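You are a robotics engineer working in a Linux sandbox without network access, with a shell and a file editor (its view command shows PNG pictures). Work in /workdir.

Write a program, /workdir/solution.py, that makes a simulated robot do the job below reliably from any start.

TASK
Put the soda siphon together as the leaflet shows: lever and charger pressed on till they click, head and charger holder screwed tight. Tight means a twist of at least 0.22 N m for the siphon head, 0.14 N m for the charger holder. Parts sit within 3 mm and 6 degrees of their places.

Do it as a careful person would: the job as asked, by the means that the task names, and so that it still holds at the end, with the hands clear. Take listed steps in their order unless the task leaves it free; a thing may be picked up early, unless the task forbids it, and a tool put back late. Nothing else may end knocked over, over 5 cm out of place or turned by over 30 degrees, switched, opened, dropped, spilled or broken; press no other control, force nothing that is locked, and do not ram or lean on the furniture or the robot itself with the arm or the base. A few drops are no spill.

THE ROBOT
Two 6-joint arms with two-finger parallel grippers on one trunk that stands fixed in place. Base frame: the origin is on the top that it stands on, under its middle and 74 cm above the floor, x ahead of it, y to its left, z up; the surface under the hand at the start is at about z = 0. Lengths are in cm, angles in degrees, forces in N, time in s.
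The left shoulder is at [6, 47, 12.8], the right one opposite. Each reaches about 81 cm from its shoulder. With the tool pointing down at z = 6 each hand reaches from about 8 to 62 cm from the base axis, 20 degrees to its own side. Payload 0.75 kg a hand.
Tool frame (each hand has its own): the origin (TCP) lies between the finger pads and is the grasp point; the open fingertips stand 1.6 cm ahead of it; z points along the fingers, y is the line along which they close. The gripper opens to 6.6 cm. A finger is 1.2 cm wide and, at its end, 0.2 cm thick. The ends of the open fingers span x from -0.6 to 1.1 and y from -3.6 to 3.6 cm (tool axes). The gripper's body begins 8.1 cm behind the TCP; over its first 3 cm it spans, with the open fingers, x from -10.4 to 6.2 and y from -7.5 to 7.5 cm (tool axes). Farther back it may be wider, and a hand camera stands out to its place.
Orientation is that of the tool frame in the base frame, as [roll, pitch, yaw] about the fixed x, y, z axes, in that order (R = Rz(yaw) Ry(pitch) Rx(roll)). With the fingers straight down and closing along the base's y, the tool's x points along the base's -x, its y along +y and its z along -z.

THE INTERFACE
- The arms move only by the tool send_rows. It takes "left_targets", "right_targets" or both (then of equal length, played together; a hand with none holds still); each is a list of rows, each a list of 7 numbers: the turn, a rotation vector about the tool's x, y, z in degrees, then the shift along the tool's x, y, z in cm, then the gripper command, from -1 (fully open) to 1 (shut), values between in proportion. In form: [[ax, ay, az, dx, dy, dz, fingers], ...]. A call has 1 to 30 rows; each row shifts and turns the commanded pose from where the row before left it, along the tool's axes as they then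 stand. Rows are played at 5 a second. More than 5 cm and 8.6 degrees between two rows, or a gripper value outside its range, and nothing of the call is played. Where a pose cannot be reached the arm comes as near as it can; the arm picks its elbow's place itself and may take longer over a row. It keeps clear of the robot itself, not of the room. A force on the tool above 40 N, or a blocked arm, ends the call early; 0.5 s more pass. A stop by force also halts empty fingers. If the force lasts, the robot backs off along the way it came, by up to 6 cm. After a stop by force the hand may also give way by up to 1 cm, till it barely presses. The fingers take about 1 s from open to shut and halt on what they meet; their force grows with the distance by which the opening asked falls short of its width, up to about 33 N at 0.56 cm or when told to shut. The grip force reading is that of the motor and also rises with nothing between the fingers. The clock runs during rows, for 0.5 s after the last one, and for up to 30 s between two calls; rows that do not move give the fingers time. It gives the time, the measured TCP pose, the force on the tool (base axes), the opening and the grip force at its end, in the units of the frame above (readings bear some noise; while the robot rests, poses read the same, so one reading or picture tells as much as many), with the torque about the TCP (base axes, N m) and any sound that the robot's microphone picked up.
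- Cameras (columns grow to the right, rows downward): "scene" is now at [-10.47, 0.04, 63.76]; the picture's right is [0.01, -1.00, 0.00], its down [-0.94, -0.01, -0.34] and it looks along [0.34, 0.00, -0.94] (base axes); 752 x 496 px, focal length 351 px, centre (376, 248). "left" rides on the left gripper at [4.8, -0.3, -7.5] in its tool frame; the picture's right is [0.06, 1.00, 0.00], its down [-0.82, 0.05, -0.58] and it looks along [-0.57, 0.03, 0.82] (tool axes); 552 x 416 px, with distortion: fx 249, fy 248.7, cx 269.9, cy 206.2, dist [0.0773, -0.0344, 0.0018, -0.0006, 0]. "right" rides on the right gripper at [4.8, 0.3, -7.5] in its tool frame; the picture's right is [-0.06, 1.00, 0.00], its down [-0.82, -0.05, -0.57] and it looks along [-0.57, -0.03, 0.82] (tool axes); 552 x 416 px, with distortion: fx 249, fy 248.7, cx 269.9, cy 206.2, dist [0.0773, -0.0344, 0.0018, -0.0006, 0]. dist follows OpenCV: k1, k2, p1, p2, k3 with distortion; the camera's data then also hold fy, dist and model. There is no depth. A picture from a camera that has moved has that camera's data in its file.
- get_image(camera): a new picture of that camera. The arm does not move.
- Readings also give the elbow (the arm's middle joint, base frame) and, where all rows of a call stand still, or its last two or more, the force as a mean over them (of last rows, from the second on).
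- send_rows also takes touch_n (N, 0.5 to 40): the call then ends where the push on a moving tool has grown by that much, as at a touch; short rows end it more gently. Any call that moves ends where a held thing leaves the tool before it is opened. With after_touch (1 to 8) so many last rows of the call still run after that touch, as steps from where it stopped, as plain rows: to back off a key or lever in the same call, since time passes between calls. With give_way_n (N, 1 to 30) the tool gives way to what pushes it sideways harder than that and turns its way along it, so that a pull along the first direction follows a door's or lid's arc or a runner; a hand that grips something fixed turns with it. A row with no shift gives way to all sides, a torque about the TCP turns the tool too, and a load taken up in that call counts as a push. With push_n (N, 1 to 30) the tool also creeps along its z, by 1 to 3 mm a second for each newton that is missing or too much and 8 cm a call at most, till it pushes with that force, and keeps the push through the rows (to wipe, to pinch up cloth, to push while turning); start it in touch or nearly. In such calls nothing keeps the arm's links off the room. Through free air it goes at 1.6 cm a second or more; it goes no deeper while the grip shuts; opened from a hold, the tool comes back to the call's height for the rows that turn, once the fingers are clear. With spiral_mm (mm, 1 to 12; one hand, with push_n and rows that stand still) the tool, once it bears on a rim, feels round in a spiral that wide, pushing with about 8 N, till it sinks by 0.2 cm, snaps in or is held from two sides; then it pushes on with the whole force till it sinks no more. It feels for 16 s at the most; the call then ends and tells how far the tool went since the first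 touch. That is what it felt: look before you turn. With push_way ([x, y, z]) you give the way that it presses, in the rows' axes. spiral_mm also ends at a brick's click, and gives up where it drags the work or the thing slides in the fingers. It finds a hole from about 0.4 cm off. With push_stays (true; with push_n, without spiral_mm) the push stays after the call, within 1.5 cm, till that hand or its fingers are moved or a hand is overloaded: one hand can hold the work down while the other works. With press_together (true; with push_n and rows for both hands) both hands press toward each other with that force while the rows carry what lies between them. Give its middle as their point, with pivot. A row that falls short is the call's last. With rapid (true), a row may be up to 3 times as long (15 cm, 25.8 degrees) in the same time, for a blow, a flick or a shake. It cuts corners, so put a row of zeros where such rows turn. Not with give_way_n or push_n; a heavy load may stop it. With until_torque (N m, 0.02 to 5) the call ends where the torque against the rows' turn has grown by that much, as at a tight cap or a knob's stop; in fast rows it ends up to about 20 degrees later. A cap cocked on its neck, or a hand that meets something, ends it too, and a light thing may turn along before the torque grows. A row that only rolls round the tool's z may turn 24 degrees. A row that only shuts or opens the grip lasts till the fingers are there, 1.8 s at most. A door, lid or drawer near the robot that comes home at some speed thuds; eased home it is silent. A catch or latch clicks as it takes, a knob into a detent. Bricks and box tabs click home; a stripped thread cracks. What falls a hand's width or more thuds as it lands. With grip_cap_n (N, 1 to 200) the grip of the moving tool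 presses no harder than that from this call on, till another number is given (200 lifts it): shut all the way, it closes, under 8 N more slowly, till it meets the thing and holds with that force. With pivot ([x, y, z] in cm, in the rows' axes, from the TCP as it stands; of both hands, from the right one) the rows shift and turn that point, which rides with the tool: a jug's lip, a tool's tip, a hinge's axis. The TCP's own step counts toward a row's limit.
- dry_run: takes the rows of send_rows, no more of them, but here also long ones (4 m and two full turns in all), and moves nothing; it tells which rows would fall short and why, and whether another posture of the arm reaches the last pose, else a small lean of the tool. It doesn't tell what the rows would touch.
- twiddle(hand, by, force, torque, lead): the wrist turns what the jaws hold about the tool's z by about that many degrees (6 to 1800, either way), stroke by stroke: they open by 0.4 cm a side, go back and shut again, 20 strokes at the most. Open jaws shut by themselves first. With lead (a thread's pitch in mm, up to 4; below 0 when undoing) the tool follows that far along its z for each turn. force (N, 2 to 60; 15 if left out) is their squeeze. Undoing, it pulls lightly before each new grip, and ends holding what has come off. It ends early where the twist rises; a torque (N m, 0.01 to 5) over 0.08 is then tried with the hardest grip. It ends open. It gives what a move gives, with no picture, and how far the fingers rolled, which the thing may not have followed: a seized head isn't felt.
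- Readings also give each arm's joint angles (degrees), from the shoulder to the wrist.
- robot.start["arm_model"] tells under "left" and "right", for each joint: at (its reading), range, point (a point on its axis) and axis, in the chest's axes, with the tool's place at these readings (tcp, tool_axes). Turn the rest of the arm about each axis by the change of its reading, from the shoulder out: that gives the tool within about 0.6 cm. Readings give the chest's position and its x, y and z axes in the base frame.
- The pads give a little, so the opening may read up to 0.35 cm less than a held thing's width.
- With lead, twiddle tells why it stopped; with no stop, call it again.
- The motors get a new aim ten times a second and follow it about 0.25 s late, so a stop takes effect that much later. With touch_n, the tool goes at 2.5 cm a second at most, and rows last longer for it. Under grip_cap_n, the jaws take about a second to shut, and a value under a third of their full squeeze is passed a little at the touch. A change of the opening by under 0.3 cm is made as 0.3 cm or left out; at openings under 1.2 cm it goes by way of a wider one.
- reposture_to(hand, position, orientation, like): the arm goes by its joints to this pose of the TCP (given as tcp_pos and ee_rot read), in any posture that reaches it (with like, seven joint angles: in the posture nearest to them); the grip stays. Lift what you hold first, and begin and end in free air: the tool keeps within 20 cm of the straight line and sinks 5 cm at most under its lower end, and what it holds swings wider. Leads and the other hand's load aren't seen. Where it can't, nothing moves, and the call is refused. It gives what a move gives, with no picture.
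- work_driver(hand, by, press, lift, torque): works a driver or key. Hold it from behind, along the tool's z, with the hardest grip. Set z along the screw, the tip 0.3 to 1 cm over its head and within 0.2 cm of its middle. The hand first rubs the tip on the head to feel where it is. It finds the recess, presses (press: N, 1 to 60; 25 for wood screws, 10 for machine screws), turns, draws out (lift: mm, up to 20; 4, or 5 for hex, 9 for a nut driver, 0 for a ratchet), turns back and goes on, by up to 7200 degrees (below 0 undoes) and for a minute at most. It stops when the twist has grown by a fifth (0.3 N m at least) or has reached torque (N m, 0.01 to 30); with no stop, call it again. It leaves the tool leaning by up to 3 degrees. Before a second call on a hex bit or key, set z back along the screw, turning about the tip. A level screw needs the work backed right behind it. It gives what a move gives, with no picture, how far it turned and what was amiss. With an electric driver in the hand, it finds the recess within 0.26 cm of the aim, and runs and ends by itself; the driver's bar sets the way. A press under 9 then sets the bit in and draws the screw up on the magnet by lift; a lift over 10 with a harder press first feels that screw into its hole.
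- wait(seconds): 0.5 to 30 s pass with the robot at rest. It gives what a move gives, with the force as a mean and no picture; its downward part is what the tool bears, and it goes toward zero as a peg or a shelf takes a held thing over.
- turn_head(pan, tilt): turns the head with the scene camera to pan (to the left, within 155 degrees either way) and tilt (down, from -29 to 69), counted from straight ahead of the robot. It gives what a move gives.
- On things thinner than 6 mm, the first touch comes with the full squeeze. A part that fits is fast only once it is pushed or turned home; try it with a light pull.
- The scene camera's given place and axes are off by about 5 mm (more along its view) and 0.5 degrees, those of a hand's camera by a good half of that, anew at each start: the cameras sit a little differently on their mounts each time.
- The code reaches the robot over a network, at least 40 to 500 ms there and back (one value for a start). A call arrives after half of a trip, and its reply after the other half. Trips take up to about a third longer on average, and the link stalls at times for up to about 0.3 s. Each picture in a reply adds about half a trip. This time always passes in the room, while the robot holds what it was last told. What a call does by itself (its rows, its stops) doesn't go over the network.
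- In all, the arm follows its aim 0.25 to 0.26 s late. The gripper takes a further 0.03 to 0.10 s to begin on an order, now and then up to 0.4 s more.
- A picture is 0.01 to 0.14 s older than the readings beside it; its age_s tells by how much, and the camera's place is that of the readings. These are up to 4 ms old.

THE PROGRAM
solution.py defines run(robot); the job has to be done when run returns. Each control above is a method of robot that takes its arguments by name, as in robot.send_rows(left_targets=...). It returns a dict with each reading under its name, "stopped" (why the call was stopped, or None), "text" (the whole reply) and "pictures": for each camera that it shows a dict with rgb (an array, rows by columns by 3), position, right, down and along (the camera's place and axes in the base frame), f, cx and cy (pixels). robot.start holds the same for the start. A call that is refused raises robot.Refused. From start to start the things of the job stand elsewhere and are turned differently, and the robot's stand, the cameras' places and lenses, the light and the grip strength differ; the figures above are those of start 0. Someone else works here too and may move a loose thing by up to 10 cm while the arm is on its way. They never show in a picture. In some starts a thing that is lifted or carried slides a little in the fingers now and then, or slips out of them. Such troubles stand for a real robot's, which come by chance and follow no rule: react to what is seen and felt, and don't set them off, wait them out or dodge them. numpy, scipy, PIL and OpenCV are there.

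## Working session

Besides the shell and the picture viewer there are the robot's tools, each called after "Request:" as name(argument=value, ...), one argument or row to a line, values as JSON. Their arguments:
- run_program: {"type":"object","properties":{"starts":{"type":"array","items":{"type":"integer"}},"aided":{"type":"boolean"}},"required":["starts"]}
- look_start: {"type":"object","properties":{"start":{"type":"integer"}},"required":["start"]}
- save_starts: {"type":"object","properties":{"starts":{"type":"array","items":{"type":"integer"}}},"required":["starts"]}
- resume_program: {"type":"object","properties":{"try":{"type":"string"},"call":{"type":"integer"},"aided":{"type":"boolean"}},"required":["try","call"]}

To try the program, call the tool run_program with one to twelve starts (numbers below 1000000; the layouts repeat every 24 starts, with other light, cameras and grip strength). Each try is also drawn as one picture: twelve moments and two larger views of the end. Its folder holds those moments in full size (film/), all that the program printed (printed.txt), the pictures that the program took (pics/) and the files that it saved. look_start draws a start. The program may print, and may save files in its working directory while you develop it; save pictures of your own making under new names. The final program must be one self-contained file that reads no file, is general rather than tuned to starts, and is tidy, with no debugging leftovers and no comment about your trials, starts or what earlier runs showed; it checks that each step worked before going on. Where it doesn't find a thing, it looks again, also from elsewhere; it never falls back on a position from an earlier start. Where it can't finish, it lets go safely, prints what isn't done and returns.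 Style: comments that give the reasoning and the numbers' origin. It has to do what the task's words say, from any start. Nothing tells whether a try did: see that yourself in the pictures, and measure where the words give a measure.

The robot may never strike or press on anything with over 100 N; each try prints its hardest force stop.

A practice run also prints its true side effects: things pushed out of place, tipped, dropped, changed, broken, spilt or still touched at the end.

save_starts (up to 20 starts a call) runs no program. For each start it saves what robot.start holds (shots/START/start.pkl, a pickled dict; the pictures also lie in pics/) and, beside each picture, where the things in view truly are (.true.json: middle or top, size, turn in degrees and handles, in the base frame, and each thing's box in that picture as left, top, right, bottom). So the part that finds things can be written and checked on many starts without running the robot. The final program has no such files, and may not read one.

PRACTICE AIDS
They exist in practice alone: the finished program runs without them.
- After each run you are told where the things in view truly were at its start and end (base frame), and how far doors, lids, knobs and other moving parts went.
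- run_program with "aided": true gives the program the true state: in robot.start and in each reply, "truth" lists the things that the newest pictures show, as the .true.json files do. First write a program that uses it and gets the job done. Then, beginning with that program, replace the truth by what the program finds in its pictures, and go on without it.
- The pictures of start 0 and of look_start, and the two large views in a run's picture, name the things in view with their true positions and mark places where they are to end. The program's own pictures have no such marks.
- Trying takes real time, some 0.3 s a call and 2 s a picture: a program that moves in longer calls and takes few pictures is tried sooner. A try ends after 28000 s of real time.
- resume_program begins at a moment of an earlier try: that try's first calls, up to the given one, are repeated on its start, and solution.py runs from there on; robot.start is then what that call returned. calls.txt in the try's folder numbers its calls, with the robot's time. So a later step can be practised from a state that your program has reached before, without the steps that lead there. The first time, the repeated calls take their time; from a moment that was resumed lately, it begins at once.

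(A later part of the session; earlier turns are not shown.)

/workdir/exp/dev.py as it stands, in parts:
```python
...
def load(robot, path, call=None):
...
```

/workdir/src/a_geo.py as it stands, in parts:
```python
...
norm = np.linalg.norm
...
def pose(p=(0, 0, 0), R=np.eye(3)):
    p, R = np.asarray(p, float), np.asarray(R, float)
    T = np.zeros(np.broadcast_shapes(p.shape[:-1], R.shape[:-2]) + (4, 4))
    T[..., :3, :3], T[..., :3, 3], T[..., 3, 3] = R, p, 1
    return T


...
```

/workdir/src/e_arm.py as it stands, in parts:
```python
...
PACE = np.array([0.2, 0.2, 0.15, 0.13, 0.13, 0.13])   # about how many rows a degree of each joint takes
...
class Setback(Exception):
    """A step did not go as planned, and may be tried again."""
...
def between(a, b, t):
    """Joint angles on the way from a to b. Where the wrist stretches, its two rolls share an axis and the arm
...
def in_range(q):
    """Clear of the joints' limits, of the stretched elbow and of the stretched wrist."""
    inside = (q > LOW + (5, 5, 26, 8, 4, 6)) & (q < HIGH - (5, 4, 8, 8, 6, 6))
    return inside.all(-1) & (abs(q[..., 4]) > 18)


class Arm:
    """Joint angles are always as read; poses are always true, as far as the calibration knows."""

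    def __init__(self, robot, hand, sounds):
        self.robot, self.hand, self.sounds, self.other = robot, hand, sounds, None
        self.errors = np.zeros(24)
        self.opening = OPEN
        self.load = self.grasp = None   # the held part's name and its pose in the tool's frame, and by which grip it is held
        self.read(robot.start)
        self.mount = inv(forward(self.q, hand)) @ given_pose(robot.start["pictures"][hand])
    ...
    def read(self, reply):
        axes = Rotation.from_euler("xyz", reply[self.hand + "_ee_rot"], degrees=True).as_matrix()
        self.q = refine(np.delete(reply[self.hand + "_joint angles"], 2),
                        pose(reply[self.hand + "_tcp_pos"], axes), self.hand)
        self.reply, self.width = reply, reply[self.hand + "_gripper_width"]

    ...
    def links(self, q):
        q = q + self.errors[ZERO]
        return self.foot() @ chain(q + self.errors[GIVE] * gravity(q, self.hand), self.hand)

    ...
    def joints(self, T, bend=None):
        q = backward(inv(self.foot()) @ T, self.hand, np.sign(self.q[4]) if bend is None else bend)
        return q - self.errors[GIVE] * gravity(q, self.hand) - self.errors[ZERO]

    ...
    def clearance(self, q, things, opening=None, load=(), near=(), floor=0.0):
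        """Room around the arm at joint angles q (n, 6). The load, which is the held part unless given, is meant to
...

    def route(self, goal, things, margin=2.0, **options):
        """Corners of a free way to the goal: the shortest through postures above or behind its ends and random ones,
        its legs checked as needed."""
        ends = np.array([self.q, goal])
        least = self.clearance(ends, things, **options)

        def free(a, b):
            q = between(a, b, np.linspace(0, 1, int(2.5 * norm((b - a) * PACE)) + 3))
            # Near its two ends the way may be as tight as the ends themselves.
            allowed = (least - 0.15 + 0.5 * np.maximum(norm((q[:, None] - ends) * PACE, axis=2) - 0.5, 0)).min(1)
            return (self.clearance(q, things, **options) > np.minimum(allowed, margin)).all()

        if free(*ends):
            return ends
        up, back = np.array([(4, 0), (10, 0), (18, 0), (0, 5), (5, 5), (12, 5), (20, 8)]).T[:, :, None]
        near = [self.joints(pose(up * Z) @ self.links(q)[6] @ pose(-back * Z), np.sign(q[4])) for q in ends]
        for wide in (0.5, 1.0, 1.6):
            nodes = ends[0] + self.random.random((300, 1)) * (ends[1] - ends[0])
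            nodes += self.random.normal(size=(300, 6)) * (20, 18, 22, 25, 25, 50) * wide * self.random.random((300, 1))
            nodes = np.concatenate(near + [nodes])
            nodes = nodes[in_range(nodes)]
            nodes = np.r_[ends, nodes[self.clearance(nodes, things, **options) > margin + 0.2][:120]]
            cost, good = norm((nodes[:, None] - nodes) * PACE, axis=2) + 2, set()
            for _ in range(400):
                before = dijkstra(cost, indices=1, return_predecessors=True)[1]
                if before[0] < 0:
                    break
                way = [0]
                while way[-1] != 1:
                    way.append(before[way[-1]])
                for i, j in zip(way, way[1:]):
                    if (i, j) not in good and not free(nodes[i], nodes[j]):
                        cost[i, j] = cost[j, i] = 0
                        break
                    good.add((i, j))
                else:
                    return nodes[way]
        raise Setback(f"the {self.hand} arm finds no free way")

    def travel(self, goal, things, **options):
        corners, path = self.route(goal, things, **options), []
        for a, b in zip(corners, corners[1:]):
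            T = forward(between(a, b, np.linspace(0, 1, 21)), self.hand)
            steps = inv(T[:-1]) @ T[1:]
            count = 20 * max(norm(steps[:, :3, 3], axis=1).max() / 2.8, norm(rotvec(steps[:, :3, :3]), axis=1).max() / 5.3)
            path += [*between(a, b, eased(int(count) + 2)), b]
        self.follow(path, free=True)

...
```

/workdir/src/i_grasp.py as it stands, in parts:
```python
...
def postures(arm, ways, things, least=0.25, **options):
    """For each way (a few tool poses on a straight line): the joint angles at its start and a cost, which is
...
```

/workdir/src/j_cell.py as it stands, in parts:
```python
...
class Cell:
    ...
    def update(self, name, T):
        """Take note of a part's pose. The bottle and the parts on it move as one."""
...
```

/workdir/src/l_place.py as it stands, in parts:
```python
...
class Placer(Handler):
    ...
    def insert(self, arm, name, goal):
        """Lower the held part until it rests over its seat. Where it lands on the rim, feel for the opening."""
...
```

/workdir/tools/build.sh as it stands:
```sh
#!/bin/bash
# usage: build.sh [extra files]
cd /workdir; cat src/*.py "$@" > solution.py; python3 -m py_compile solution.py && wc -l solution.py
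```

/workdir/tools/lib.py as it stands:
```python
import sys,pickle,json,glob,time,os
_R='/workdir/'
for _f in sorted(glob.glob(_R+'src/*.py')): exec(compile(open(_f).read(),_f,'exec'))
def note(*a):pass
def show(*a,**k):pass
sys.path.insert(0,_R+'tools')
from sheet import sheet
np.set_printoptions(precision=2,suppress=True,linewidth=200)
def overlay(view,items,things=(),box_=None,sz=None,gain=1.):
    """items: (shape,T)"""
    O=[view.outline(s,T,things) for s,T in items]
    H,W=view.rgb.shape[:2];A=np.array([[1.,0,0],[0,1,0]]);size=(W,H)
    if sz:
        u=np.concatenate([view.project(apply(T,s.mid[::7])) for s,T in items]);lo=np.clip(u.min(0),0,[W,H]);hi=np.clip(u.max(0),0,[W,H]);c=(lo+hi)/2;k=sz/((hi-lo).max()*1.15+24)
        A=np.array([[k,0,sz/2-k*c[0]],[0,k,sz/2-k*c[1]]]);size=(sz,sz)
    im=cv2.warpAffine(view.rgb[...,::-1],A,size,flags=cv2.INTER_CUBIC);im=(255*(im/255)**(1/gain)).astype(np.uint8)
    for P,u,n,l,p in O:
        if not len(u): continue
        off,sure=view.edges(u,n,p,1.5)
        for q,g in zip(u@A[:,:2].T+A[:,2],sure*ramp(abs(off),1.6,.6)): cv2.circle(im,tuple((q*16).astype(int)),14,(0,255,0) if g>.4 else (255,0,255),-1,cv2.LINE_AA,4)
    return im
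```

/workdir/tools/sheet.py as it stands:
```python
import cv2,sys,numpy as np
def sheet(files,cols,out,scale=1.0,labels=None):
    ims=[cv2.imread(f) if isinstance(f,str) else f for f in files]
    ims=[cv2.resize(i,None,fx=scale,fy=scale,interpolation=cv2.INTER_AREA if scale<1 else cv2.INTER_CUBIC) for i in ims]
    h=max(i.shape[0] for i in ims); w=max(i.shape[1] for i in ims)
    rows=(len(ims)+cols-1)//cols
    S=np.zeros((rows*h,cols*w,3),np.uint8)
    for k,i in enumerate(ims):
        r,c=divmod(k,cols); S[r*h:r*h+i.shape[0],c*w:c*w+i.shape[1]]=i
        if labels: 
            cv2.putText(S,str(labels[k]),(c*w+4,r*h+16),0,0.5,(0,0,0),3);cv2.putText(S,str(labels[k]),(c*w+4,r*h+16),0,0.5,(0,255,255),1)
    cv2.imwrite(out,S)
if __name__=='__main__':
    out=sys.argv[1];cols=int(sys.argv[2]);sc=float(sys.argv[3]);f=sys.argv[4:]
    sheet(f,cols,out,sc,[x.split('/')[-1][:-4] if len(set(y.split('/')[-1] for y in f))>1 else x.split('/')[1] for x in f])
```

```bash
cd /workdir; export OMP_NUM_THREADS=1 OPENBLAS_NUM_THREADS=1
cat > tools/t_route2.py <<'E'
import sys;sys.path.insert(0,'/workdir/tools')
from lib import *
def cases(*ss):
    for s in ss:
        for c in pickle.load(open(f'/workdir/view/routes{s}.pkl','rb')):
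            a,b=Arm.__new__(Arm),Arm.__new__(Arm);a.__dict__.update(c[0]);b.__dict__.update(c[1]);a.other,b.other=b,a
            yield s,a,*c[2:]
if __name__=='__main__':
  for s,a,goal,things,o,ok,t in cases(19,13,18,16):
    if not ok or t>1.5:
        oo={k:v for k,v in o.items() if k!='margin'}
        print(s,ok,f'{t:.1f}',a.hand,a.q.round(),goal.round(),a.clearance(np.array([a.q,goal]),things,**oo),o,a.load and a.load[0],a.links(goal)[6][:3,3].round(),a.links(goal)[6][:3,2].round(1))
E
python3 tools/t_route2.py | cut -c1-220
```

```text
19 True 6.6 left [  8. -27. 104.  -0. 103. -12.] [127.   4. 116.   0.  60. -23.] [4.53 3.13] {} None [-14.  20.   7.] [ 0.  0. -1.]
19 False 12.7 right [  8. -27. 104.   0. 103. -12.] [ 121.   53.   72. -101.   75.  127.] [4.53 1.7 ] {} None [-8. 13.  8.] [0.6 0.8 0. ]
19 False 12.6 right [  8. -27. 104.   0. 103. -12.] [ 121.   52.   73. -101.   74.  126.] [4.53 2.7 ] {} None [-8. 13. 10.] [ 0.6  0.8 -0. ]
19 True 5.3 left [90. 50. 45.  0. 85. 26.] [ 109.  -11.   98.   -0.   93. -161.] [1.56 2.4 ] {} lever [-4. 18. 25.] [ 0. -0. -1.]
19 False 12.6 right [  8. -27. 104.   0. 103. -12.] [ 121.   53.   72. -101.   75.  127.] [4.53 1.7 ] {} None [-8. 13.  8.] [0.6 0.8 0. ]
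19 False 12.9 right [  8. -27. 104.   0. 103. -12.] [ 121.   53.   72. -101.   75.  127.] [4.53 1.7 ] {} None [-8. 13.  8.] [0.6 0.8 0. ]
19 False 12.7 right [  8. -27. 104.   0. 103. -12.] [ 121.   53.   72. -101.   75.  127.] [4.53 1.7 ] {} None [-8. 13.  8.] [0.6 0.8 0. ]
19 False 13.8 right [  8. -27. 104.   0. 103. -12.] [ 121.   52.   73. -101.   74.  126.] [4.53 2.7 ] {} None [-8. 13. 10.] [ 0.6  0.8 -0. ]
19 False 13.5 right [  8. -27. 104.   0. 103. -12.] [ 121.   53.   72. -101.   75.  127.] [4.53 1.7 ] {} None [-8. 13.  8.] [0.6 0.8 0. ]
19 False 13.5 right [  8. -27. 104.   0. 103. -12.] [ 121.   52.   73. -101.   74.  126.] [4.53 2.7 ] {} None [-8. 13. 10.] [ 0.6  0.8 -0. ]
19 False 12.8 right [  8. -27. 104.   0. 103. -12.] [ 121.   52.   73. -101.   74.  126.] [4.53 2.7 ] {} None [-8. 13. 10.] [ 0.6  0.8 -0. ]
13 True 11.1 right [  8. -27. 104.  -0. 103. -12.] [ 76.  22. 143. -15. -75.   4.] [4.53 1.98] {} None [12. -3.  9.] [ 0.  1. -0.]
13 True 6.3 right [ 76.  22. 143. -15. -75.   4.] [  8. -27. 104.   0. 103. -12.] [1.99 4.53] {} None [ 27. -44.  29.] [-0. -0. -1.]
13 True 1.8 left [  8. -27. 104.  -0. 103. -12.] [91. 40. 59.  1. 65. -5.] [4.53 2.73] {} None [  5. -12.   7.] [-0.  -0.3 -1. ]
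13 False 11.2 right [  8. -27. 104.  -0. 103. -12.] [ 76.  22. 143. -15. -75.   4.] [4.53 1.98] {} None [12. -3.  9.] [ 0.  1. -0.]
13 True 10.9 right [  8. -27. 104.  -0. 103. -12.] [ 76.  22. 143. -15. -75.   4.] [4.53 1.98] {} None [12. -3.  9.] [ 0.  1. -0.]
13 False 11.5 right [  8. -27. 104.  -0. 103. -12.] [ 66.  23. 139. -35. -75.  10.] [4.53 2.7 ] {} None [13. -3. 10.] [-0.2  1.   0. ]
13 False 11.7 right [  8. -27. 104.  -0. 103. -12.] [ 76.  22. 143. -15. -75.   4.] [4.53 2.7 ] {} None [12. -3.  9.] [ 0.  1. -0.]
13 True 10.4 right [  8. -27. 104.  -0. 103. -12.] [ 66.  23. 139. -35. -75.  10.] [4.53 2.7 ] {} None [13. -3. 10.] [-0.2  1.   0. ]
13 True 6.5 right [ 66.  23. 139. -35. -75.  10.] [  8. -27. 104.   0. 103. -12.] [2.71 4.53] {} None [ 27. -44.  29.] [-0. -0. -1.]
13 False 12.3 right [  8. -27. 104.   0. 103. -12.] [ 76.  24. 142. -14. -77.   3.] [4.53 1.7 ] {} None [12. -3.  9.] [0. 1. 0.]
13 True 12.1 right [  8. -27. 104.   0. 103. -12.] [ 76.  24. 142. -14. -77.   3.] [4.53 1.7 ] {} None [12. -3.  9.] [0. 1. 0.]
13 True 2.2 right [ 76.  24. 142. -14. -77.   3.] [  8. -27. 104.   0. 103. -12.] [1.71 4.53] {} None [ 27. -44.  29.] [-0. -0. -1.]
18 False 11.0 right [119.  16. 111. -25.  62. 118.] [84. 25. 59. -4. 74.  9.] [2.01 2.41] {} gasket [13.  8. 22.] [ 0.1  0.4 -0.9]
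18 True 2.7 right [124.  -3. 133. -22.  63. 130.] [84. 25. 57. -3. 76.  9.] [2.   1.97] {} head [13.  8. 23.] [ 0.1  0.4 -0.9]
18 True 3.2 right [  8. -27. 104.   0. 103. -12.] [ 76.  26. 132. -15. -69.   6.] [4.53 1.  ] {} None [13.  2.  9.] [ 0.  1. -0.]
18 False 9.1 left [  8. -27. 104.   0. 103. -12.] [ 114.   23.   89.   -7.   65. -118.] [4.53 2.77] {} None [-11.   4.   7.] [ 0.1 -0.1 -1. ]
18 True 5.7 left [  8. -27. 104.   0. 103. -12.] [ 114.   23.   89.   -7.   65. -118.] [4.53 2.77] {} None [-11.   4.   7.] [ 0.1 -0.1 -1. ]
18 True 6.6 left [ 113.   26.   91.   -7.   60. -118.] [ 77.   1.  84.   4.  88. 147.] [1.68 2.4 ] {} lever [13.  9. 25.] [-0.  -0.1 -1. ]
18 True 1.9 right [ 76.  26. 132. -15. -68.   6.] [  8. -27. 104.   0. 103. -12.] [1.01 4.53] {} None [ 27. -44.  29.] [-0. -0. -1.]
18 True 5.5 left [  8. -27. 104.   0. 103. -12.] [90. 33. 74.  0. 50. -0.] [4.53 1.57] {} None [  6. -11.   7.] [-0.  -0.4 -0.9]
18 True 3.2 right [  8. -27. 104.   0. 103. -12.] [ 76.  26. 132. -15. -69.   6.] [4.53 1.  ] {} None [13.  2.  9.] [ 0.  1. -0.]
18 True 2.6 right [ 76.  26. 132. -15. -68.   6.] [  8. -27. 104.   0. 103. -12.] [1.01 4.53] {} None [ 27. -44.  29.] [-0. -0. -1.]
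18 False 14.5 right [122.   8. 118.   6.  48. -39.] [65. 28. 65. 83. 80. 88.] [2.08 2.43] {} holder [11.  9. 32.] [-0.8  0.6 -0.1]
18 True 1.8 right [63. 30. 76. 85. 81. 74.] [  8. -27. 104.   0. 103. -12.] [0.5  4.53] {} None [ 27. -44.  29.] [-0. -0. -1.]
18 True 2.2 right [  8. -27. 104.   0. 103. -12.] [ 76.  26. 132. -15. -69.   6.] [4.53 1.  ] {} None [13.  2.  9.] [ 0.  1. -0.]
16 True 4.9 left [  8. -27. 104.  -0. 103. -12.] [ 99.  13. 108. -25.  65. -69.] [4.53 1.58] {} None [8. 9. 7.] [ 0.4  0.  -0.9]
16 True 1.9 left [ 96.  15. 110. -26.  61. -69.] [  78.    1.   88.  -19.   79. -121.] [1.36 2.4 ] {} lever [21.  9. 25.] [ 0.4 -0.1 -0.9]
16 False 2.8 left [ 97.  20.  79. -57. 100. -74.] [  8. -27. 104.   0. 103. -12.] [0.79 4.53] {} None [27. 44. 29.] [-0.  0. -1.]
```

```bash
cd /workdir; export OMP_NUM_THREADS=1 OPENBLAS_NUM_THREADS=1; rm -rf bak/src_2; cp -r src bak/src_2
python3 - <<'E'
p='src/e_arm.py';s=open(p).read()
a=s.index("    def route(self");b=s.index("    def travel(self")
s=s[:a]+'''    def route(self, goal, things, margin=2.0, **options):
        """Corners of a free way to the goal. From each end a tree of free legs grows toward postures above or behind that
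        end, then toward ever wilder random ones, until the two meet."""
        ends = np.array([self.q, goal])
        least = self.clearance(ends, things, **options)

        def reach(a, b):
            """b, if the way there is free; else a posture a little short of what is in the way."""
            q = between(a, b, np.linspace(0, 1, int(2.5 * norm((b - a) * PACE)) + 3))
            # Near its two ends the way may be as tight as the ends themselves.
            allowed = (least - 0.15 + 0.5 * np.maximum(norm((q[:, None] - ends) * PACE, axis=2) - 0.5, 0)).min(1)
            free = self.clearance(q, things, **options) > np.minimum(allowed, margin)
            return b if free.all() else q[int(0.75 * free.argmin())]

        def grow(tree, target):
            way = tree[norm(([way[-1] for way in tree] - target) * PACE, axis=1).argmin()]
            q = reach(way[-1], target)
            if q is target or in_range(q) and abs(q - way[-1]).max() > 2:
                tree.append(way + [q])
            return tree[-1][-1] is q

        if reach(self.q, goal) is goal:
            return ends
        up, back = np.array([(4, 0), (0, 5), (5, 5), (10, 0), (12, 5), (18, 0), (20, 8)]).T[:, :, None]
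        near = np.stack([self.joints(pose(up * Z) @ self.links(q)[6] @ pose(-back * Z), np.sign(q[4])) for q in ends], 1)
        near, trees = near.reshape(-1, 6), ([[self.q]], [[goal]])
        for k in range(3000):
            own, other = trees[k % 2], trees[1 - k % 2]
            wide = np.array([25, 25, 30, 30, 35, 50]) * min(0.5 + k / 100, 1.6) * self.random.random()
            target = near[k] if k < len(near) else own[self.random.integers(len(own))][-1] + wide * self.random.normal(size=6)
            if in_range(target) and grow(own, target) and grow(other, own[-1][-1]) and other[-1][-1] is own[-1][-1]:
                return shortened(np.array(trees[0][-1] + trees[1][-1][-2::-1]), near[in_range(near)], reach)
        raise Setback(f"the {self.hand} arm finds no free way")

'''+s[b:]
s=s.replace('''class Arm:
''','''def shortened(way, more, reach):
    """The shortest free way through the corners of this one, the middles of its legs, and more postures. A corner costs
    two rows, and legs are checked only as needed."""
    middles = np.array([between(a, b, 0.5) for a, b in zip(way, way[1:])])
    nodes, last = list(np.r_[way, middles[in_range(middles)], more]), len(way) - 1
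    cost, good = norm((np.array(nodes)[:, None] - nodes) * PACE, axis=2) + 2, {(k, k + 1) for k in range(last)}
    while True:
        before, way = dijkstra(cost, indices=last, return_predecessors=True)[1], [0]
        while way[-1] != last:
            way.append(before[way[-1]])
        for i, j in zip(way, way[1:]):
            if (i, j) not in good and reach(nodes[i], nodes[j]) is not nodes[j]:
                cost[i, j] = 0
                break
            good.add((i, j))
        else:
            return np.array(nodes)[way]


class Arm:
''',1)
s=s.replace("dijkstra(cost, indices=last,","dijkstra(cost.T, indices=last,")
open(p,'w').write(s)
E
cat > tools/t_route3.py <<'E'
from t_route2 import *
def go(k):
    s,a,goal,things,o,ok,t=C[k];t0=time.time()
    try: w=a.route(goal,things,**o);L=norm(np.diff(w,axis=0)*PACE,axis=1).sum();n=len(w)
    except Setback: L=n=0
    return s,ok,t,time.time()-t0,n,L,norm((goal-a.q)*PACE)
C=list(cases(19,13,18,16))
from multiprocessing import Pool
R=Pool(2).map(go,range(len(C)),1)
for r in R:
    if not r[1] or r[2]>4 or r[3]>2 or r[5]>1.8*r[6]+5 or not r[4]: print(*[f'{x:.1f}' if isinstance(x,float) else x for x in r])
print(len(R),sum(r[2] for r in R),sum(r[3] for r in R))
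E
cd tools; timeout 570 python3 t_route3.py
```

```text
19 True 6.6 0.8 3 28.9 25.2
19 False 12.7 7.2 5 51.3 36.0
19 False 12.6 7.5 4 53.7 35.9
19 True 5.3 1.5 3 35.0 28.6
19 False 12.6 7.8 3 61.8 36.0
19 False 12.9 8.4 4 55.5 36.0
19 False 12.7 10.3 4 57.7 36.0
19 False 13.8 4.7 4 53.9 35.9
19 False 13.5 5.6 4 48.6 36.0
19 False 13.5 5.0 3 51.9 35.9
19 False 12.8 7.6 4 52.3 35.9
13 True 11.1 0.7 3 32.8 29.2
13 True 6.3 0.7 4 31.3 29.2
13 False 11.2 1.2 4 33.2 29.2
13 True 10.9 1.2 4 33.2 29.2
13 False 11.5 1.5 5 32.6 28.7
13 False 11.7 1.5 4 33.2 29.2
13 True 10.4 1.7 4 35.4 28.7
13 True 6.5 1.3 4 35.4 28.7
13 False 12.3 1.3 4 33.0 29.6
13 True 12.1 1.4 4 33.5 29.6
18 False 11.0 5.2 5 31.3 18.0
18 False 9.1 3.0 3 40.5 27.7
18 True 5.7 1.3 4 34.9 27.7
18 True 6.6 1.9 3 43.9 35.8
18 True 1.9 2.3 4 35.5 28.6
18 True 5.5 0.3 3 23.7 21.9
18 True 3.2 2.1 4 35.8 28.6
18 True 2.6 4.7 4 44.3 28.6
18 False 14.5 4.9 5 43.7 24.6
18 True 2.2 2.3 5 34.1 28.6
16 True 4.9 1.0 3 27.5 22.0
16 True 1.0 2.9 5 25.4 17.6
16 False 2.8 0.2 3 25.5 23.1
198 355.1546459197998 137.85750269889832
```

```bash
cd /workdir; tools/build.sh exp/dev.py; rm -rf bak/src_036; cp -r src bak/src_036
```

```text
2139 solution.py
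```

Request:
run_program(
  starts=[24,25,26,27,28,29,30,31,32,33,34,35],
)

```text
start 24: the program did not end by itself; ended at 108 s after 54 calls; force stops 0; side effects: none; picture: runs/036_start24/film.png
truly, at the start (base frame, cm): soda siphon bottle middle [13.5, -25.1, 7.7], turned -128.0 degrees; neck tube middle [-3.1, 17.4, 2.4], turned 15.0 degrees; dip tube middle [13.0, 26.0, 8.2], turned -90.0 degrees; gasket middle [11.2, 7.7, 0.4], turned 19.0 degrees; siphon head middle [10.7, -7.2, 2.8], turned 72.0 degrees; siphon lever middle [-9.0, -7.1, 0.9], turned 155.0 degrees; soda charger middle [21.5, 22.4, 0.9], turned -135.0 degrees; charger holder middle [20.2, 6.7, 1.4], turned -153.0 degrees; leaflet middle [38.7, -4.9, 13.3], turned -88.0 degrees; leaflet middle [60.1, 1.0, 13.3], turned 90.0 degrees; drying block middle [13.0, 26.0, 1.5], turned -90.0 degrees
truly, at the end (base frame, cm): soda siphon bottle middle [13.5, -25.1, 7.7], turned -128.0 degrees; neck tube middle [-3.1, 17.4, 2.4], turned 15.0 degrees; dip tube middle [13.0, 26.0, 8.2], turned -90.0 degrees; gasket middle [11.2, 7.7, 0.4], turned 19.0 degrees; siphon head middle [10.7, -7.2, 2.8], turned 72.0 degrees; siphon lever middle [-9.0, -7.1, 0.9], turned 155.0 degrees; soda charger middle [21.5, 22.4, 0.9], turned -135.0 degrees; charger holder middle [20.2, 6.7, 1.4], turned -153.0 degrees; drying block middle [13.0, 26.0, 1.5], turned -90.0 degrees

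start 25: the program did not end by itself; ended at 115 s after 54 calls; force stops 0; side effects: none; picture: runs/036_start25/film.png
truly, at the start (base frame, cm): soda siphon bottle middle [20.0, 7.6, 7.7], turned 100.0 degrees; neck tube middle [0.9, 10.4, 2.4], turned 170.0 degrees; dip tube middle [20.8, 33.2, 8.2], turned -115.0 degrees; gasket middle [2.4, 24.6, 0.4], turned -137.0 degrees; siphon head middle [17.6, -8.5, 2.8], turned 12.0 degrees; siphon lever middle [12.0, -24.3, 0.9], turned -79.0 degrees; soda charger middle [22.1, 20.0, 0.9], turned -176.0 degrees; charger holder middle [3.8, -13.0, 1.4], turned -66.0 degrees; drying block middle [20.8, 33.2, 1.5], turned -115.0 degrees
truly, at the end (base frame, cm): soda siphon bottle middle [20.0, 7.6, 7.7], turned 100.0 degrees; neck tube middle [0.9, 10.4, 2.4], turned 170.0 degrees; dip tube middle [20.8, 33.2, 8.2], turned -115.0 degrees; gasket middle [2.4, 24.6, 0.4], turned -137.0 degrees; siphon head middle [17.6, -8.5, 2.8], turned 12.0 degrees; siphon lever middle [12.0, -24.3, 0.9], turned -79.0 degrees; soda charger middle [22.1, 20.0, 0.9], turned -176.0 degrees; charger holder middle [3.8, -13.0, 1.4], turned -66.0 degrees; drying block middle [20.8, 33.2, 1.5], turned -115.0 degrees

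start 26: the program ran to its end; ended at 251 s after 114 calls; force stops 0; side effects: none; picture: runs/036_start26/film.png
truly, at the start (base frame, cm): soda siphon bottle middle [14.2, 0.7, 7.7], turned 154.0 degrees; neck tube middle [1.2, 12.9, 2.4], turned 155.0 degrees; dip tube middle [9.7, 25.9, 8.2], turned -79.0 degrees; gasket middle [-1.5, 30.6, 0.4], turned 103.0 degrees; siphon head middle [22.6, 11.6, 2.8], turned 158.0 degrees; siphon lever middle [24.2, -11.6, 0.9], turned -140.0 degrees; soda charger middle [26.6, 37.7, 0.9], turned -140.0 degrees; charger holder middle [-0.3, -29.5, 1.4], turned -170.0 degrees; drying block middle [9.7, 25.9, 1.5], turned -79.0 degrees
truly, at the end (base frame, cm): soda siphon bottle middle [11.5, 6.1, 7.7], turned 153.0 degrees; neck tube middle [11.5, 6.0, 13.2], turned 175.0 degrees; dip tube middle [9.7, 25.9, 8.2], turned -79.0 degrees; gasket middle [-1.5, 30.6, 0.4], turned 103.0 degrees; siphon head middle [22.6, 11.6, 2.8], turned 158.0 degrees; siphon lever middle [24.2, -11.6, 0.9], turned -140.0 degrees; soda charger middle [26.6, 37.7, 0.9], turned -140.0 degrees; charger holder middle [-0.3, -29.5, 1.4], turned -170.0 degrees; drying block middle [9.7, 25.9, 1.5], turned -79.0 degrees
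    pickle.dump((n, state, [{k: v for k, v in a.__dict__.items() if k not in ("robot", "other")} for a in job.arms]), open(f"state_{tag}.pkl", "wb"))
    ~~~~~~~~~~~^^^^^^^^^^^^^^^^^^^^^^^^^^^^^^^^^^^^^^^^^^^^^^^^^^^^^^^^^^^^^^^^^^^^^^^^^^^^^^^^^^^^^^^^^^^^^^^^^^^^^^^^^^^^^^^^^^^^^^^^^^^^^^^^^^^^^^
_pickle.PicklingError: Can't pickle <class '<run_path>.Grip'>: import of module '<run_path>' failed

start 27: the program did not end by itself; ended at 105 s after 54 calls; force stops 0; side effects: none; picture: runs/036_start27/film.png
truly, at the start (base frame, cm): soda siphon bottle middle [32.3, 24.8, 7.7], turned -67.0 degrees; neck tube middle [0.7, 23.1, 2.4], turned -118.0 degrees; dip tube middle [18.6, 24.6, 8.2], turned -108.0 degrees; gasket middle [3.1, -7.2, 0.4], turned -175.0 degrees; siphon head middle [24.2, -15.8, 2.8], turned -14.0 degrees; siphon lever middle [17.5, -28.5, 0.9], turned 33.0 degrees; soda charger middle [12.5, 7.4, 0.9], turned 38.0 degrees; charger holder middle [19.3, -5.6, 1.4], turned 156.0 degrees; drying block middle [18.6, 24.6, 1.5], turned -108.0 degrees
truly, at the end (base frame, cm): soda siphon bottle middle [32.3, 24.8, 7.7], turned -67.0 degrees; neck tube middle [0.7, 23.1, 2.4], turned -118.0 degrees; dip tube middle [18.6, 24.6, 8.2], turned -108.0 degrees; gasket middle [3.1, -7.2, 0.4], turned -175.0 degrees; siphon head middle [24.2, -15.8, 2.8], turned -14.0 degrees; siphon lever middle [17.5, -28.5, 0.9], turned 33.0 degrees; soda charger middle [12.5, 7.4, 0.9], turned 38.0 degrees; charger holder middle [19.3, -5.6, 1.4], turned 156.0 degrees; drying block middle [18.6, 24.6, 1.5], turned -108.0 degrees

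start 28: the program ran to its end; ended at 265 s after 120 calls; force stops 0; side effects: none; picture: runs/036_start28/film.png
truly, at the start (base frame, cm): soda siphon bottle middle [17.8, -23.0, 7.7], turned 63.0 degrees; neck tube middle [10.5, 8.1, 2.4], turned -38.0 degrees; dip tube middle [26.3, 18.1, 8.2], turned -93.0 degrees; gasket middle [24.4, 38.0, 0.4], turned -59.0 degrees; siphon head middle [20.2, -1.8, 2.8], turned 168.0 degrees; siphon lever middle [7.2, -4.7, 0.9], turned -178.0 degrees; soda charger middle [11.0, 26.7, 0.9], turned -77.0 degrees; charger holder middle [1.1, -28.3, 1.4], turned 49.0 degrees; leaflet middle [42.2, 0.8, 13.3], turned -88.0 degrees; drying block middle [26.3, 18.1, 1.5], turned -93.0 degrees; leaflet middle [65.1, -4.0, 13.3], turned 90.0 degrees
truly, at the end (base frame, cm): soda siphon bottle middle [17.0, 11.9, 7.7], turned 77.0 degrees; neck tube middle [17.0, 11.9, 13.2], turned -38.0 degrees; dip tube middle [26.3, 18.1, 8.2], turned -93.0 degrees; gasket middle [24.4, 38.0, 0.4], turned -59.0 degrees; siphon head middle [20.2, -1.8, 2.8], turned 168.0 degrees; siphon lever middle [7.2, -4.7, 0.9], turned -178.0 degrees; soda charger middle [11.0, 26.7, 0.9], turned -77.0 degrees; charger holder middle [1.1, -28.3, 1.4], turned 49.0 degrees; drying block middle [26.3, 18.1, 1.5], turned -93.0 degrees
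    pickle.dump((n, state, [{k: v for k, v in a.__dict__.items() if k not in ("robot", "other")} for a in job.arms]), open(f"state_{tag}.pkl", "wb"))
    ~~~~~~~~~~~^^^^^^^^^^^^^^^^^^^^^^^^^^^^^^^^^^^^^^^^^^^^^^^^^^^^^^^^^^^^^^^^^^^^^^^^^^^^^^^^^^^^^^^^^^^^^^^^^^^^^^^^^^^^^^^^^^^^^^^^^^^^^^^^^^^^^^
_pickle.PicklingError: Can't pickle <class '<run_path>.Grip'>: import of module '<run_path>' failed

start 29: the program ran to its end; ended at 208 s after 91 calls; force stops 0; side effects: none; picture: runs/036_start29/film.png
truly, at the start (base frame, cm): soda siphon bottle middle [16.9, 3.2, 7.7], turned -120.0 degrees; neck tube middle [3.2, 24.8, 2.4], turned 27.0 degrees; dip tube middle [14.2, 25.0, 8.2], turned -98.0 degrees; gasket middle [3.6, 19.0, 0.4], turned -81.0 degrees; siphon head middle [12.6, -17.3, 2.8], turned -172.0 degrees; siphon lever middle [4.9, -31.0, 0.9], turned 4.0 degrees; soda charger middle [8.3, -7.4, 0.9], turned 52.0 degrees; charger holder middle [-2.5, -22.6, 1.4], turned 94.0 degrees; leaflet middle [38.1, -4.0, 13.3], turned -87.0 degrees; drying block middle [14.2, 25.0, 1.5], turned -98.0 degrees; leaflet middle [60.1, 1.0, 13.3], turned 90.0 degrees
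truly, at the end (base frame, cm): soda siphon bottle middle [16.9, 3.2, 7.7], turned -120.0 degrees; neck tube middle [16.9, 3.2, 13.2], turned 43.0 degrees; dip tube middle [14.2, 25.0, 8.2], turned -98.0 degrees; gasket middle [3.6, 19.0, 0.4], turned -81.0 degrees; siphon head middle [12.6, -17.3, 2.8], turned -172.0 degrees; siphon lever middle [4.9, -31.0, 0.9], turned 4.0 degrees; soda charger middle [8.3, -7.4, 0.9], turned 52.0 degrees; charger holder middle [-2.5, -22.6, 1.4], turned 94.0 degrees; drying block middle [14.2, 25.0, 1.5], turned -98.0 degrees
    pickle.dump((n, state, [{k: v for k, v in a.__dict__.items() if k not in ("robot", "other")} for a in job.arms]), open(f"state_{tag}.pkl", "wb"))
    ~~~~~~~~~~~^^^^^^^^^^^^^^^^^^^^^^^^^^^^^^^^^^^^^^^^^^^^^^^^^^^^^^^^^^^^^^^^^^^^^^^^^^^^^^^^^^^^^^^^^^^^^^^^^^^^^^^^^^^^^^^^^^^^^^^^^^^^^^^^^^^^^^
_pickle.PicklingError: Can't pickle <class '<run_path>.Grip'>: import of module '<run_path>' failed

start 30: the simulator could not run this start; take another

start 31: the program ran to its end; ended at 266 s after 117 calls; force stops 0; side effects: none; picture: runs/036_start31/film.png
truly, at the start (base frame, cm): soda siphon bottle middle [6.5, -9.8, 7.7], turned -105.0 degrees; neck tube middle [-2.3, 22.1, 2.4], turned 69.0 degrees; dip tube middle [16.8, 21.1, 8.2], turned -89.0 degrees; gasket middle [-0.9, 13.0, 0.4], turned -94.0 degrees; siphon head middle [21.2, -6.5, 2.8], turned 132.0 degrees; siphon lever middle [23.4, 4.9, 0.9], turned 56.0 degrees; soda charger middle [15.9, 35.5, 0.9], turned -65.0 degrees; charger holder middle [6.9, -27.8, 1.4], turned 161.0 degrees; drying block middle [16.8, 21.1, 1.5], turned -89.0 degrees; leaflet middle [41.5, -5.6, 13.3], turned -89.0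 degrees
truly, at the end (base frame, cm): soda siphon bottle middle [9.7, 7.0, 7.7], turned -105.0 degrees; neck tube middle [9.7, 7.0, 13.2], turned 77.0 degrees; dip tube middle [16.8, 21.1, 8.2], turned -89.0 degrees; gasket middle [-0.9, 13.0, 0.4], turned -94.0 degrees; siphon head middle [21.2, -6.5, 2.8], turned 132.0 degrees; siphon lever middle [23.4, 4.9, 0.9], turned 56.0 degrees; soda charger middle [15.9, 35.5, 0.9], turned -65.0 degrees; charger holder middle [6.9, -27.8, 1.4], turned 161.0 degrees; drying block middle [16.8, 21.1, 1.5], turned -89.0 degrees
    pickle.dump((n, state, [{k: v for k, v in a.__dict__.items() if k not in ("robot", "other")} for a in job.arms]), open(f"state_{tag}.pkl", "wb"))
    ~~~~~~~~~~~^^^^^^^^^^^^^^^^^^^^^^^^^^^^^^^^^^^^^^^^^^^^^^^^^^^^^^^^^^^^^^^^^^^^^^^^^^^^^^^^^^^^^^^^^^^^^^^^^^^^^^^^^^^^^^^^^^^^^^^^^^^^^^^^^^^^^^
_pickle.PicklingError: Can't pickle <class '<run_path>.Grip'>: import of module '<run_path>' failed

start 32: the program ran to its end; ended at 293 s after 126 calls; force stops 0; side effects: none; picture: runs/036_start32/film.png
truly, at the start (base frame, cm): soda siphon bottle middle [12.3, -9.7, 7.7], turned -101.0 degrees; neck tube middle [0.4, 25.1, 2.4], turned 13.0 degrees; dip tube middle [18.0, 21.0, 8.2], turned -90.0 degrees; gasket middle [18.8, 6.1, 0.4], turned -75.0 degrees; siphon head middle [30.0, -28.2, 2.8], turned -15.0 degrees; siphon lever middle [22.7, -3.0, 0.9], turned 136.0 degrees; soda charger middle [11.1, 27.9, 0.9], turned -62.0 degrees; charger holder middle [7.0, -27.4, 1.4], turned -112.0 degrees; leaflet middle [42.8, 4.8, 13.3], turned -94.0 degrees; drying block middle [18.0, 21.0, 1.5], turned -90.0 degrees; leaflet middle [65.1, -4.0, 13.3], turned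 90.0 degrees
truly, at the end (base frame, cm): soda siphon bottle middle [10.4, 6.1, 7.7], turned -101.0 degrees; neck tube middle [10.4, 6.0, 13.2], turned 39.0 degrees; dip tube middle [18.0, 21.0, 8.2], turned -90.0 degrees; gasket middle [18.8, 6.1, 0.4], turned -75.0 degrees; siphon head middle [30.0, -28.2, 2.8], turned -15.0 degrees; siphon lever middle [22.7, -3.0, 0.9], turned 136.0 degrees; soda charger middle [11.1, 27.9, 0.9], turned -62.0 degrees; charger holder middle [7.0, -27.4, 1.4], turned -112.0 degrees; drying block middle [18.0, 21.0, 1.5], turned -90.0 degrees
    pickle.dump((n, state, [{k: v for k, v in a.__dict__.items() if k not in ("robot", "other")} for a in job.arms]), open(f"state_{tag}.pkl", "wb"))
    ~~~~~~~~~~~^^^^^^^^^^^^^^^^^^^^^^^^^^^^^^^^^^^^^^^^^^^^^^^^^^^^^^^^^^^^^^^^^^^^^^^^^^^^^^^^^^^^^^^^^^^^^^^^^^^^^^^^^^^^^^^^^^^^^^^^^^^^^^^^^^^^^^
_pickle.PicklingError: Can't pickle <class '<run_path>.Grip'>: import of module '<run_path>' failed

start 33: the program ran to its end; ended at 280 s after 118 calls; force stops 0; side effects: none; picture: runs/036_start33/film.png
truly, at the start (base frame, cm): soda siphon bottle middle [19.2, 24.2, 7.7], turned 2.0 degrees; neck tube middle [-13.3, -20.4, 2.4], turned 72.0 degrees; dip tube middle [-0.2, -21.1, 8.2], turned 88.0 degrees; gasket middle [8.4, -22.1, 0.4], turned -16.0 degrees; siphon head middle [8.3, 23.3, 2.8], turned 58.0 degrees; siphon lever middle [-2.6, 31.2, 0.9], turned -48.0 degrees; soda charger middle [1.7, 11.4, 0.9], turned 127.0 degrees; charger holder middle [11.4, -0.5, 1.4], turned 75.0 degrees
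truly, at the end (base frame, cm): soda siphon bottle middle [15.5, 7.4, 7.7], turned 1.0 degrees; neck tube middle [15.5, 7.4, 13.2], turned 90.0 degrees; dip tube middle [-0.2, -21.1, 8.2], turned 88.0 degrees; gasket middle [8.4, -22.1, 0.4], turned -16.0 degrees; siphon head middle [8.3, 23.3, 2.8], turned 58.0 degrees; siphon lever middle [-2.6, 31.2, 0.9], turned -48.0 degrees; soda charger middle [1.7, 11.4, 0.9], turned 127.0 degrees; charger holder middle [11.4, -0.5, 1.4], turned 75.0 degrees; drying block middle [-0.2, -21.1, 1.5], turned 88.0 degrees
    pickle.dump((n, state, [{k: v for k, v in a.__dict__.items() if k not in ("robot", "other")} for a in job.arms]), open(f"state_{tag}.pkl", "wb"))
    ~~~~~~~~~~~^^^^^^^^^^^^^^^^^^^^^^^^^^^^^^^^^^^^^^^^^^^^^^^^^^^^^^^^^^^^^^^^^^^^^^^^^^^^^^^^^^^^^^^^^^^^^^^^^^^^^^^^^^^^^^^^^^^^^^^^^^^^^^^^^^^^^^
_pickle.PicklingError: Can't pickle <class '<run_path>.Grip'>: import of module '<run_path>' failed

start 34: the program ran to its end; ended at 261 s after 119 calls; force stops 0; side effects: none; picture: runs/036_start34/film.png
truly, at the start (base frame, cm): soda siphon bottle middle [18.1, -19.1, 7.7], turned -172.0 degrees; neck tube middle [10.3, 18.0, 2.4], turned 128.0 degrees; dip tube middle [23.7, 20.0, 8.2], turned -79.0 degrees; gasket middle [29.5, 36.7, 0.4], turned 53.0 degrees; siphon head middle [22.8, 3.2, 2.8], turned -90.0 degrees; siphon lever middle [7.6, 7.6, 0.9], turned 151.0 degrees; soda charger middle [9.3, 25.2, 0.9], turned 73.0 degrees; charger holder middle [12.5, -6.5, 1.4], turned 169.0 degrees; leaflet middle [42.5, 8.2, 13.3], turned -87.0 degrees; drying block middle [23.7, 20.0, 1.5], turned -79.0 degrees; leaflet middle [65.1, 6.0, 13.3], turned 90.0 degrees
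truly, at the end (base frame, cm): soda siphon bottle middle [-8.2, 17.0, 7.7], turned 68.0 degrees; neck tube middle [-8.2, 17.0, 13.2], turned 98.0 degrees; dip tube middle [23.7, 20.0, 8.2], turned -79.0 degrees; gasket middle [29.5, 36.7, 0.4], turned 53.0 degrees; siphon head middle [22.8, 3.2, 2.8], turned -90.0 degrees; siphon lever middle [7.6, 7.6, 0.9], turned 151.0 degrees; soda charger middle [9.3, 25.2, 0.9], turned 73.0 degrees; charger holder middle [12.5, -6.5, 1.4], turned 169.0 degrees; drying block middle [23.7, 20.0, 1.5], turned -79.0 degrees; leaflet middle [42.5, 8.2, 13.3], turned -87.0 degrees
    pickle.dump((n, state, [{k: v for k, v in a.__dict__.items() if k not in ("robot", "other")} for a in job.arms]), open(f"state_{tag}.pkl", "wb"))
    ~~~~~~~~~~~^^^^^^^^^^^^^^^^^^^^^^^^^^^^^^^^^^^^^^^^^^^^^^^^^^^^^^^^^^^^^^^^^^^^^^^^^^^^^^^^^^^^^^^^^^^^^^^^^^^^^^^^^^^^^^^^^^^^^^^^^^^^^^^^^^^^^^
_pickle.PicklingError: Can't pickle <class '<run_path>.Grip'>: import of module '<run_path>' failed

start 35: the program ran to its end; ended at 299 s after 121 calls; force stops 0; side effects: none; picture: runs/036_start35/film.png
truly, at the start (base frame, cm): soda siphon bottle middle [21.8, 2.5, 7.7], turned 109.0 degrees; neck tube middle [28.8, 29.8, 2.4], turned 21.0 degrees; dip tube middle [15.9, 17.7, 8.2], turned -89.0 degrees; gasket middle [26.7, 13.5, 0.4], turned -166.0 degrees; siphon head middle [21.5, -20.5, 2.8], turned -31.0 degrees; siphon lever middle [26.8, -9.2, 0.9], turned 83.0 degrees; soda charger middle [6.7, 23.2, 0.9], turned -178.0 degrees; charger holder middle [16.6, -9.1, 1.4], turned 178.0 degrees; leaflet middle [42.8, -2.2, 13.3], turned -87.0 degrees; drying block middle [15.9, 17.7, 1.5], turned -89.0 degrees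; leaflet middle [65.1, -4.0, 13.3], turned 90.0 degrees
truly, at the end (base frame, cm): soda siphon bottle middle [3.8, 13.0, 7.7], turned 81.0 degrees; neck tube middle [3.7, 13.0, 13.2], turned -24.0 degrees; dip tube middle [15.9, 17.7, 8.2], turned -89.0 degrees; gasket middle [26.7, 13.5, 0.4], turned -166.0 degrees; siphon head middle [21.5, -20.5, 2.8], turned -31.0 degrees; siphon lever middle [26.8, -9.2, 0.9], turned 83.0 degrees; soda charger middle [6.7, 23.2, 0.9], turned -178.0 degrees; charger holder middle [16.6, -9.1, 1.4], turned 178.0 degrees; drying block middle [15.9, 17.7, 1.5], turned -89.0 degrees
    pickle.dump((n, state, [{k: v for k, v in a.__dict__.items() if k not in ("robot", "other")} for a in job.arms]), open(f"state_{tag}.pkl", "wb"))
    ~~~~~~~~~~~^^^^^^^^^^^^^^^^^^^^^^^^^^^^^^^^^^^^^^^^^^^^^^^^^^^^^^^^^^^^^^^^^^^^^^^^^^^^^^^^^^^^^^^^^^^^^^^^^^^^^^^^^^^^^^^^^^^^^^^^^^^^^^^^^^^^^^
_pickle.PicklingError: Can't pickle <class '<run_path>.Grip'>: import of module '<run_path>' failed
```

```bash
cd /workdir; ls runs/036_start24 runs/036_start30 2>&1 | head -20; for s in 24 25 27; do echo "-- $s"; tail -n 5 runs/036_start$s/printed.txt; tail -n 2 runs/036_start$s/calls.txt | cut -c1-200; done; free -m; cat /sys/fs/cgroup/memory.events /sys/fs/cgroup/memory.peak /sys/fs/cgroup/memory.max 2>&1; dmesg 2>/dev/null | tail -n 8; df -h /workdir | tail -n 1
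```

```text
runs/036_start24:
calls.txt
film
film.png
pics
printed.txt
solution.py

runs/036_start30:
pics
printed.txt
solution.py
-- 24
53 107.6 s send_rows
54 107.7 s get_image
-- 25
53 114.2 s send_rows
54 114.4 s get_image
-- 27
53 104.8 s send_rows
54 104.9 s get_image
               total        used        free      shared  buff/cache   available
Mem:            3984         351        3513          13         343        3633
Swap:              0           0           0
cat: /sys/fs/cgroup/memory.events: No such file or directory
cat: /sys/fs/cgroup/memory.peak: No such file or directory
cat: /sys/fs/cgroup/memory.max: No such file or directory
/dev/vda        252G  4.5G   77G   6% /
```

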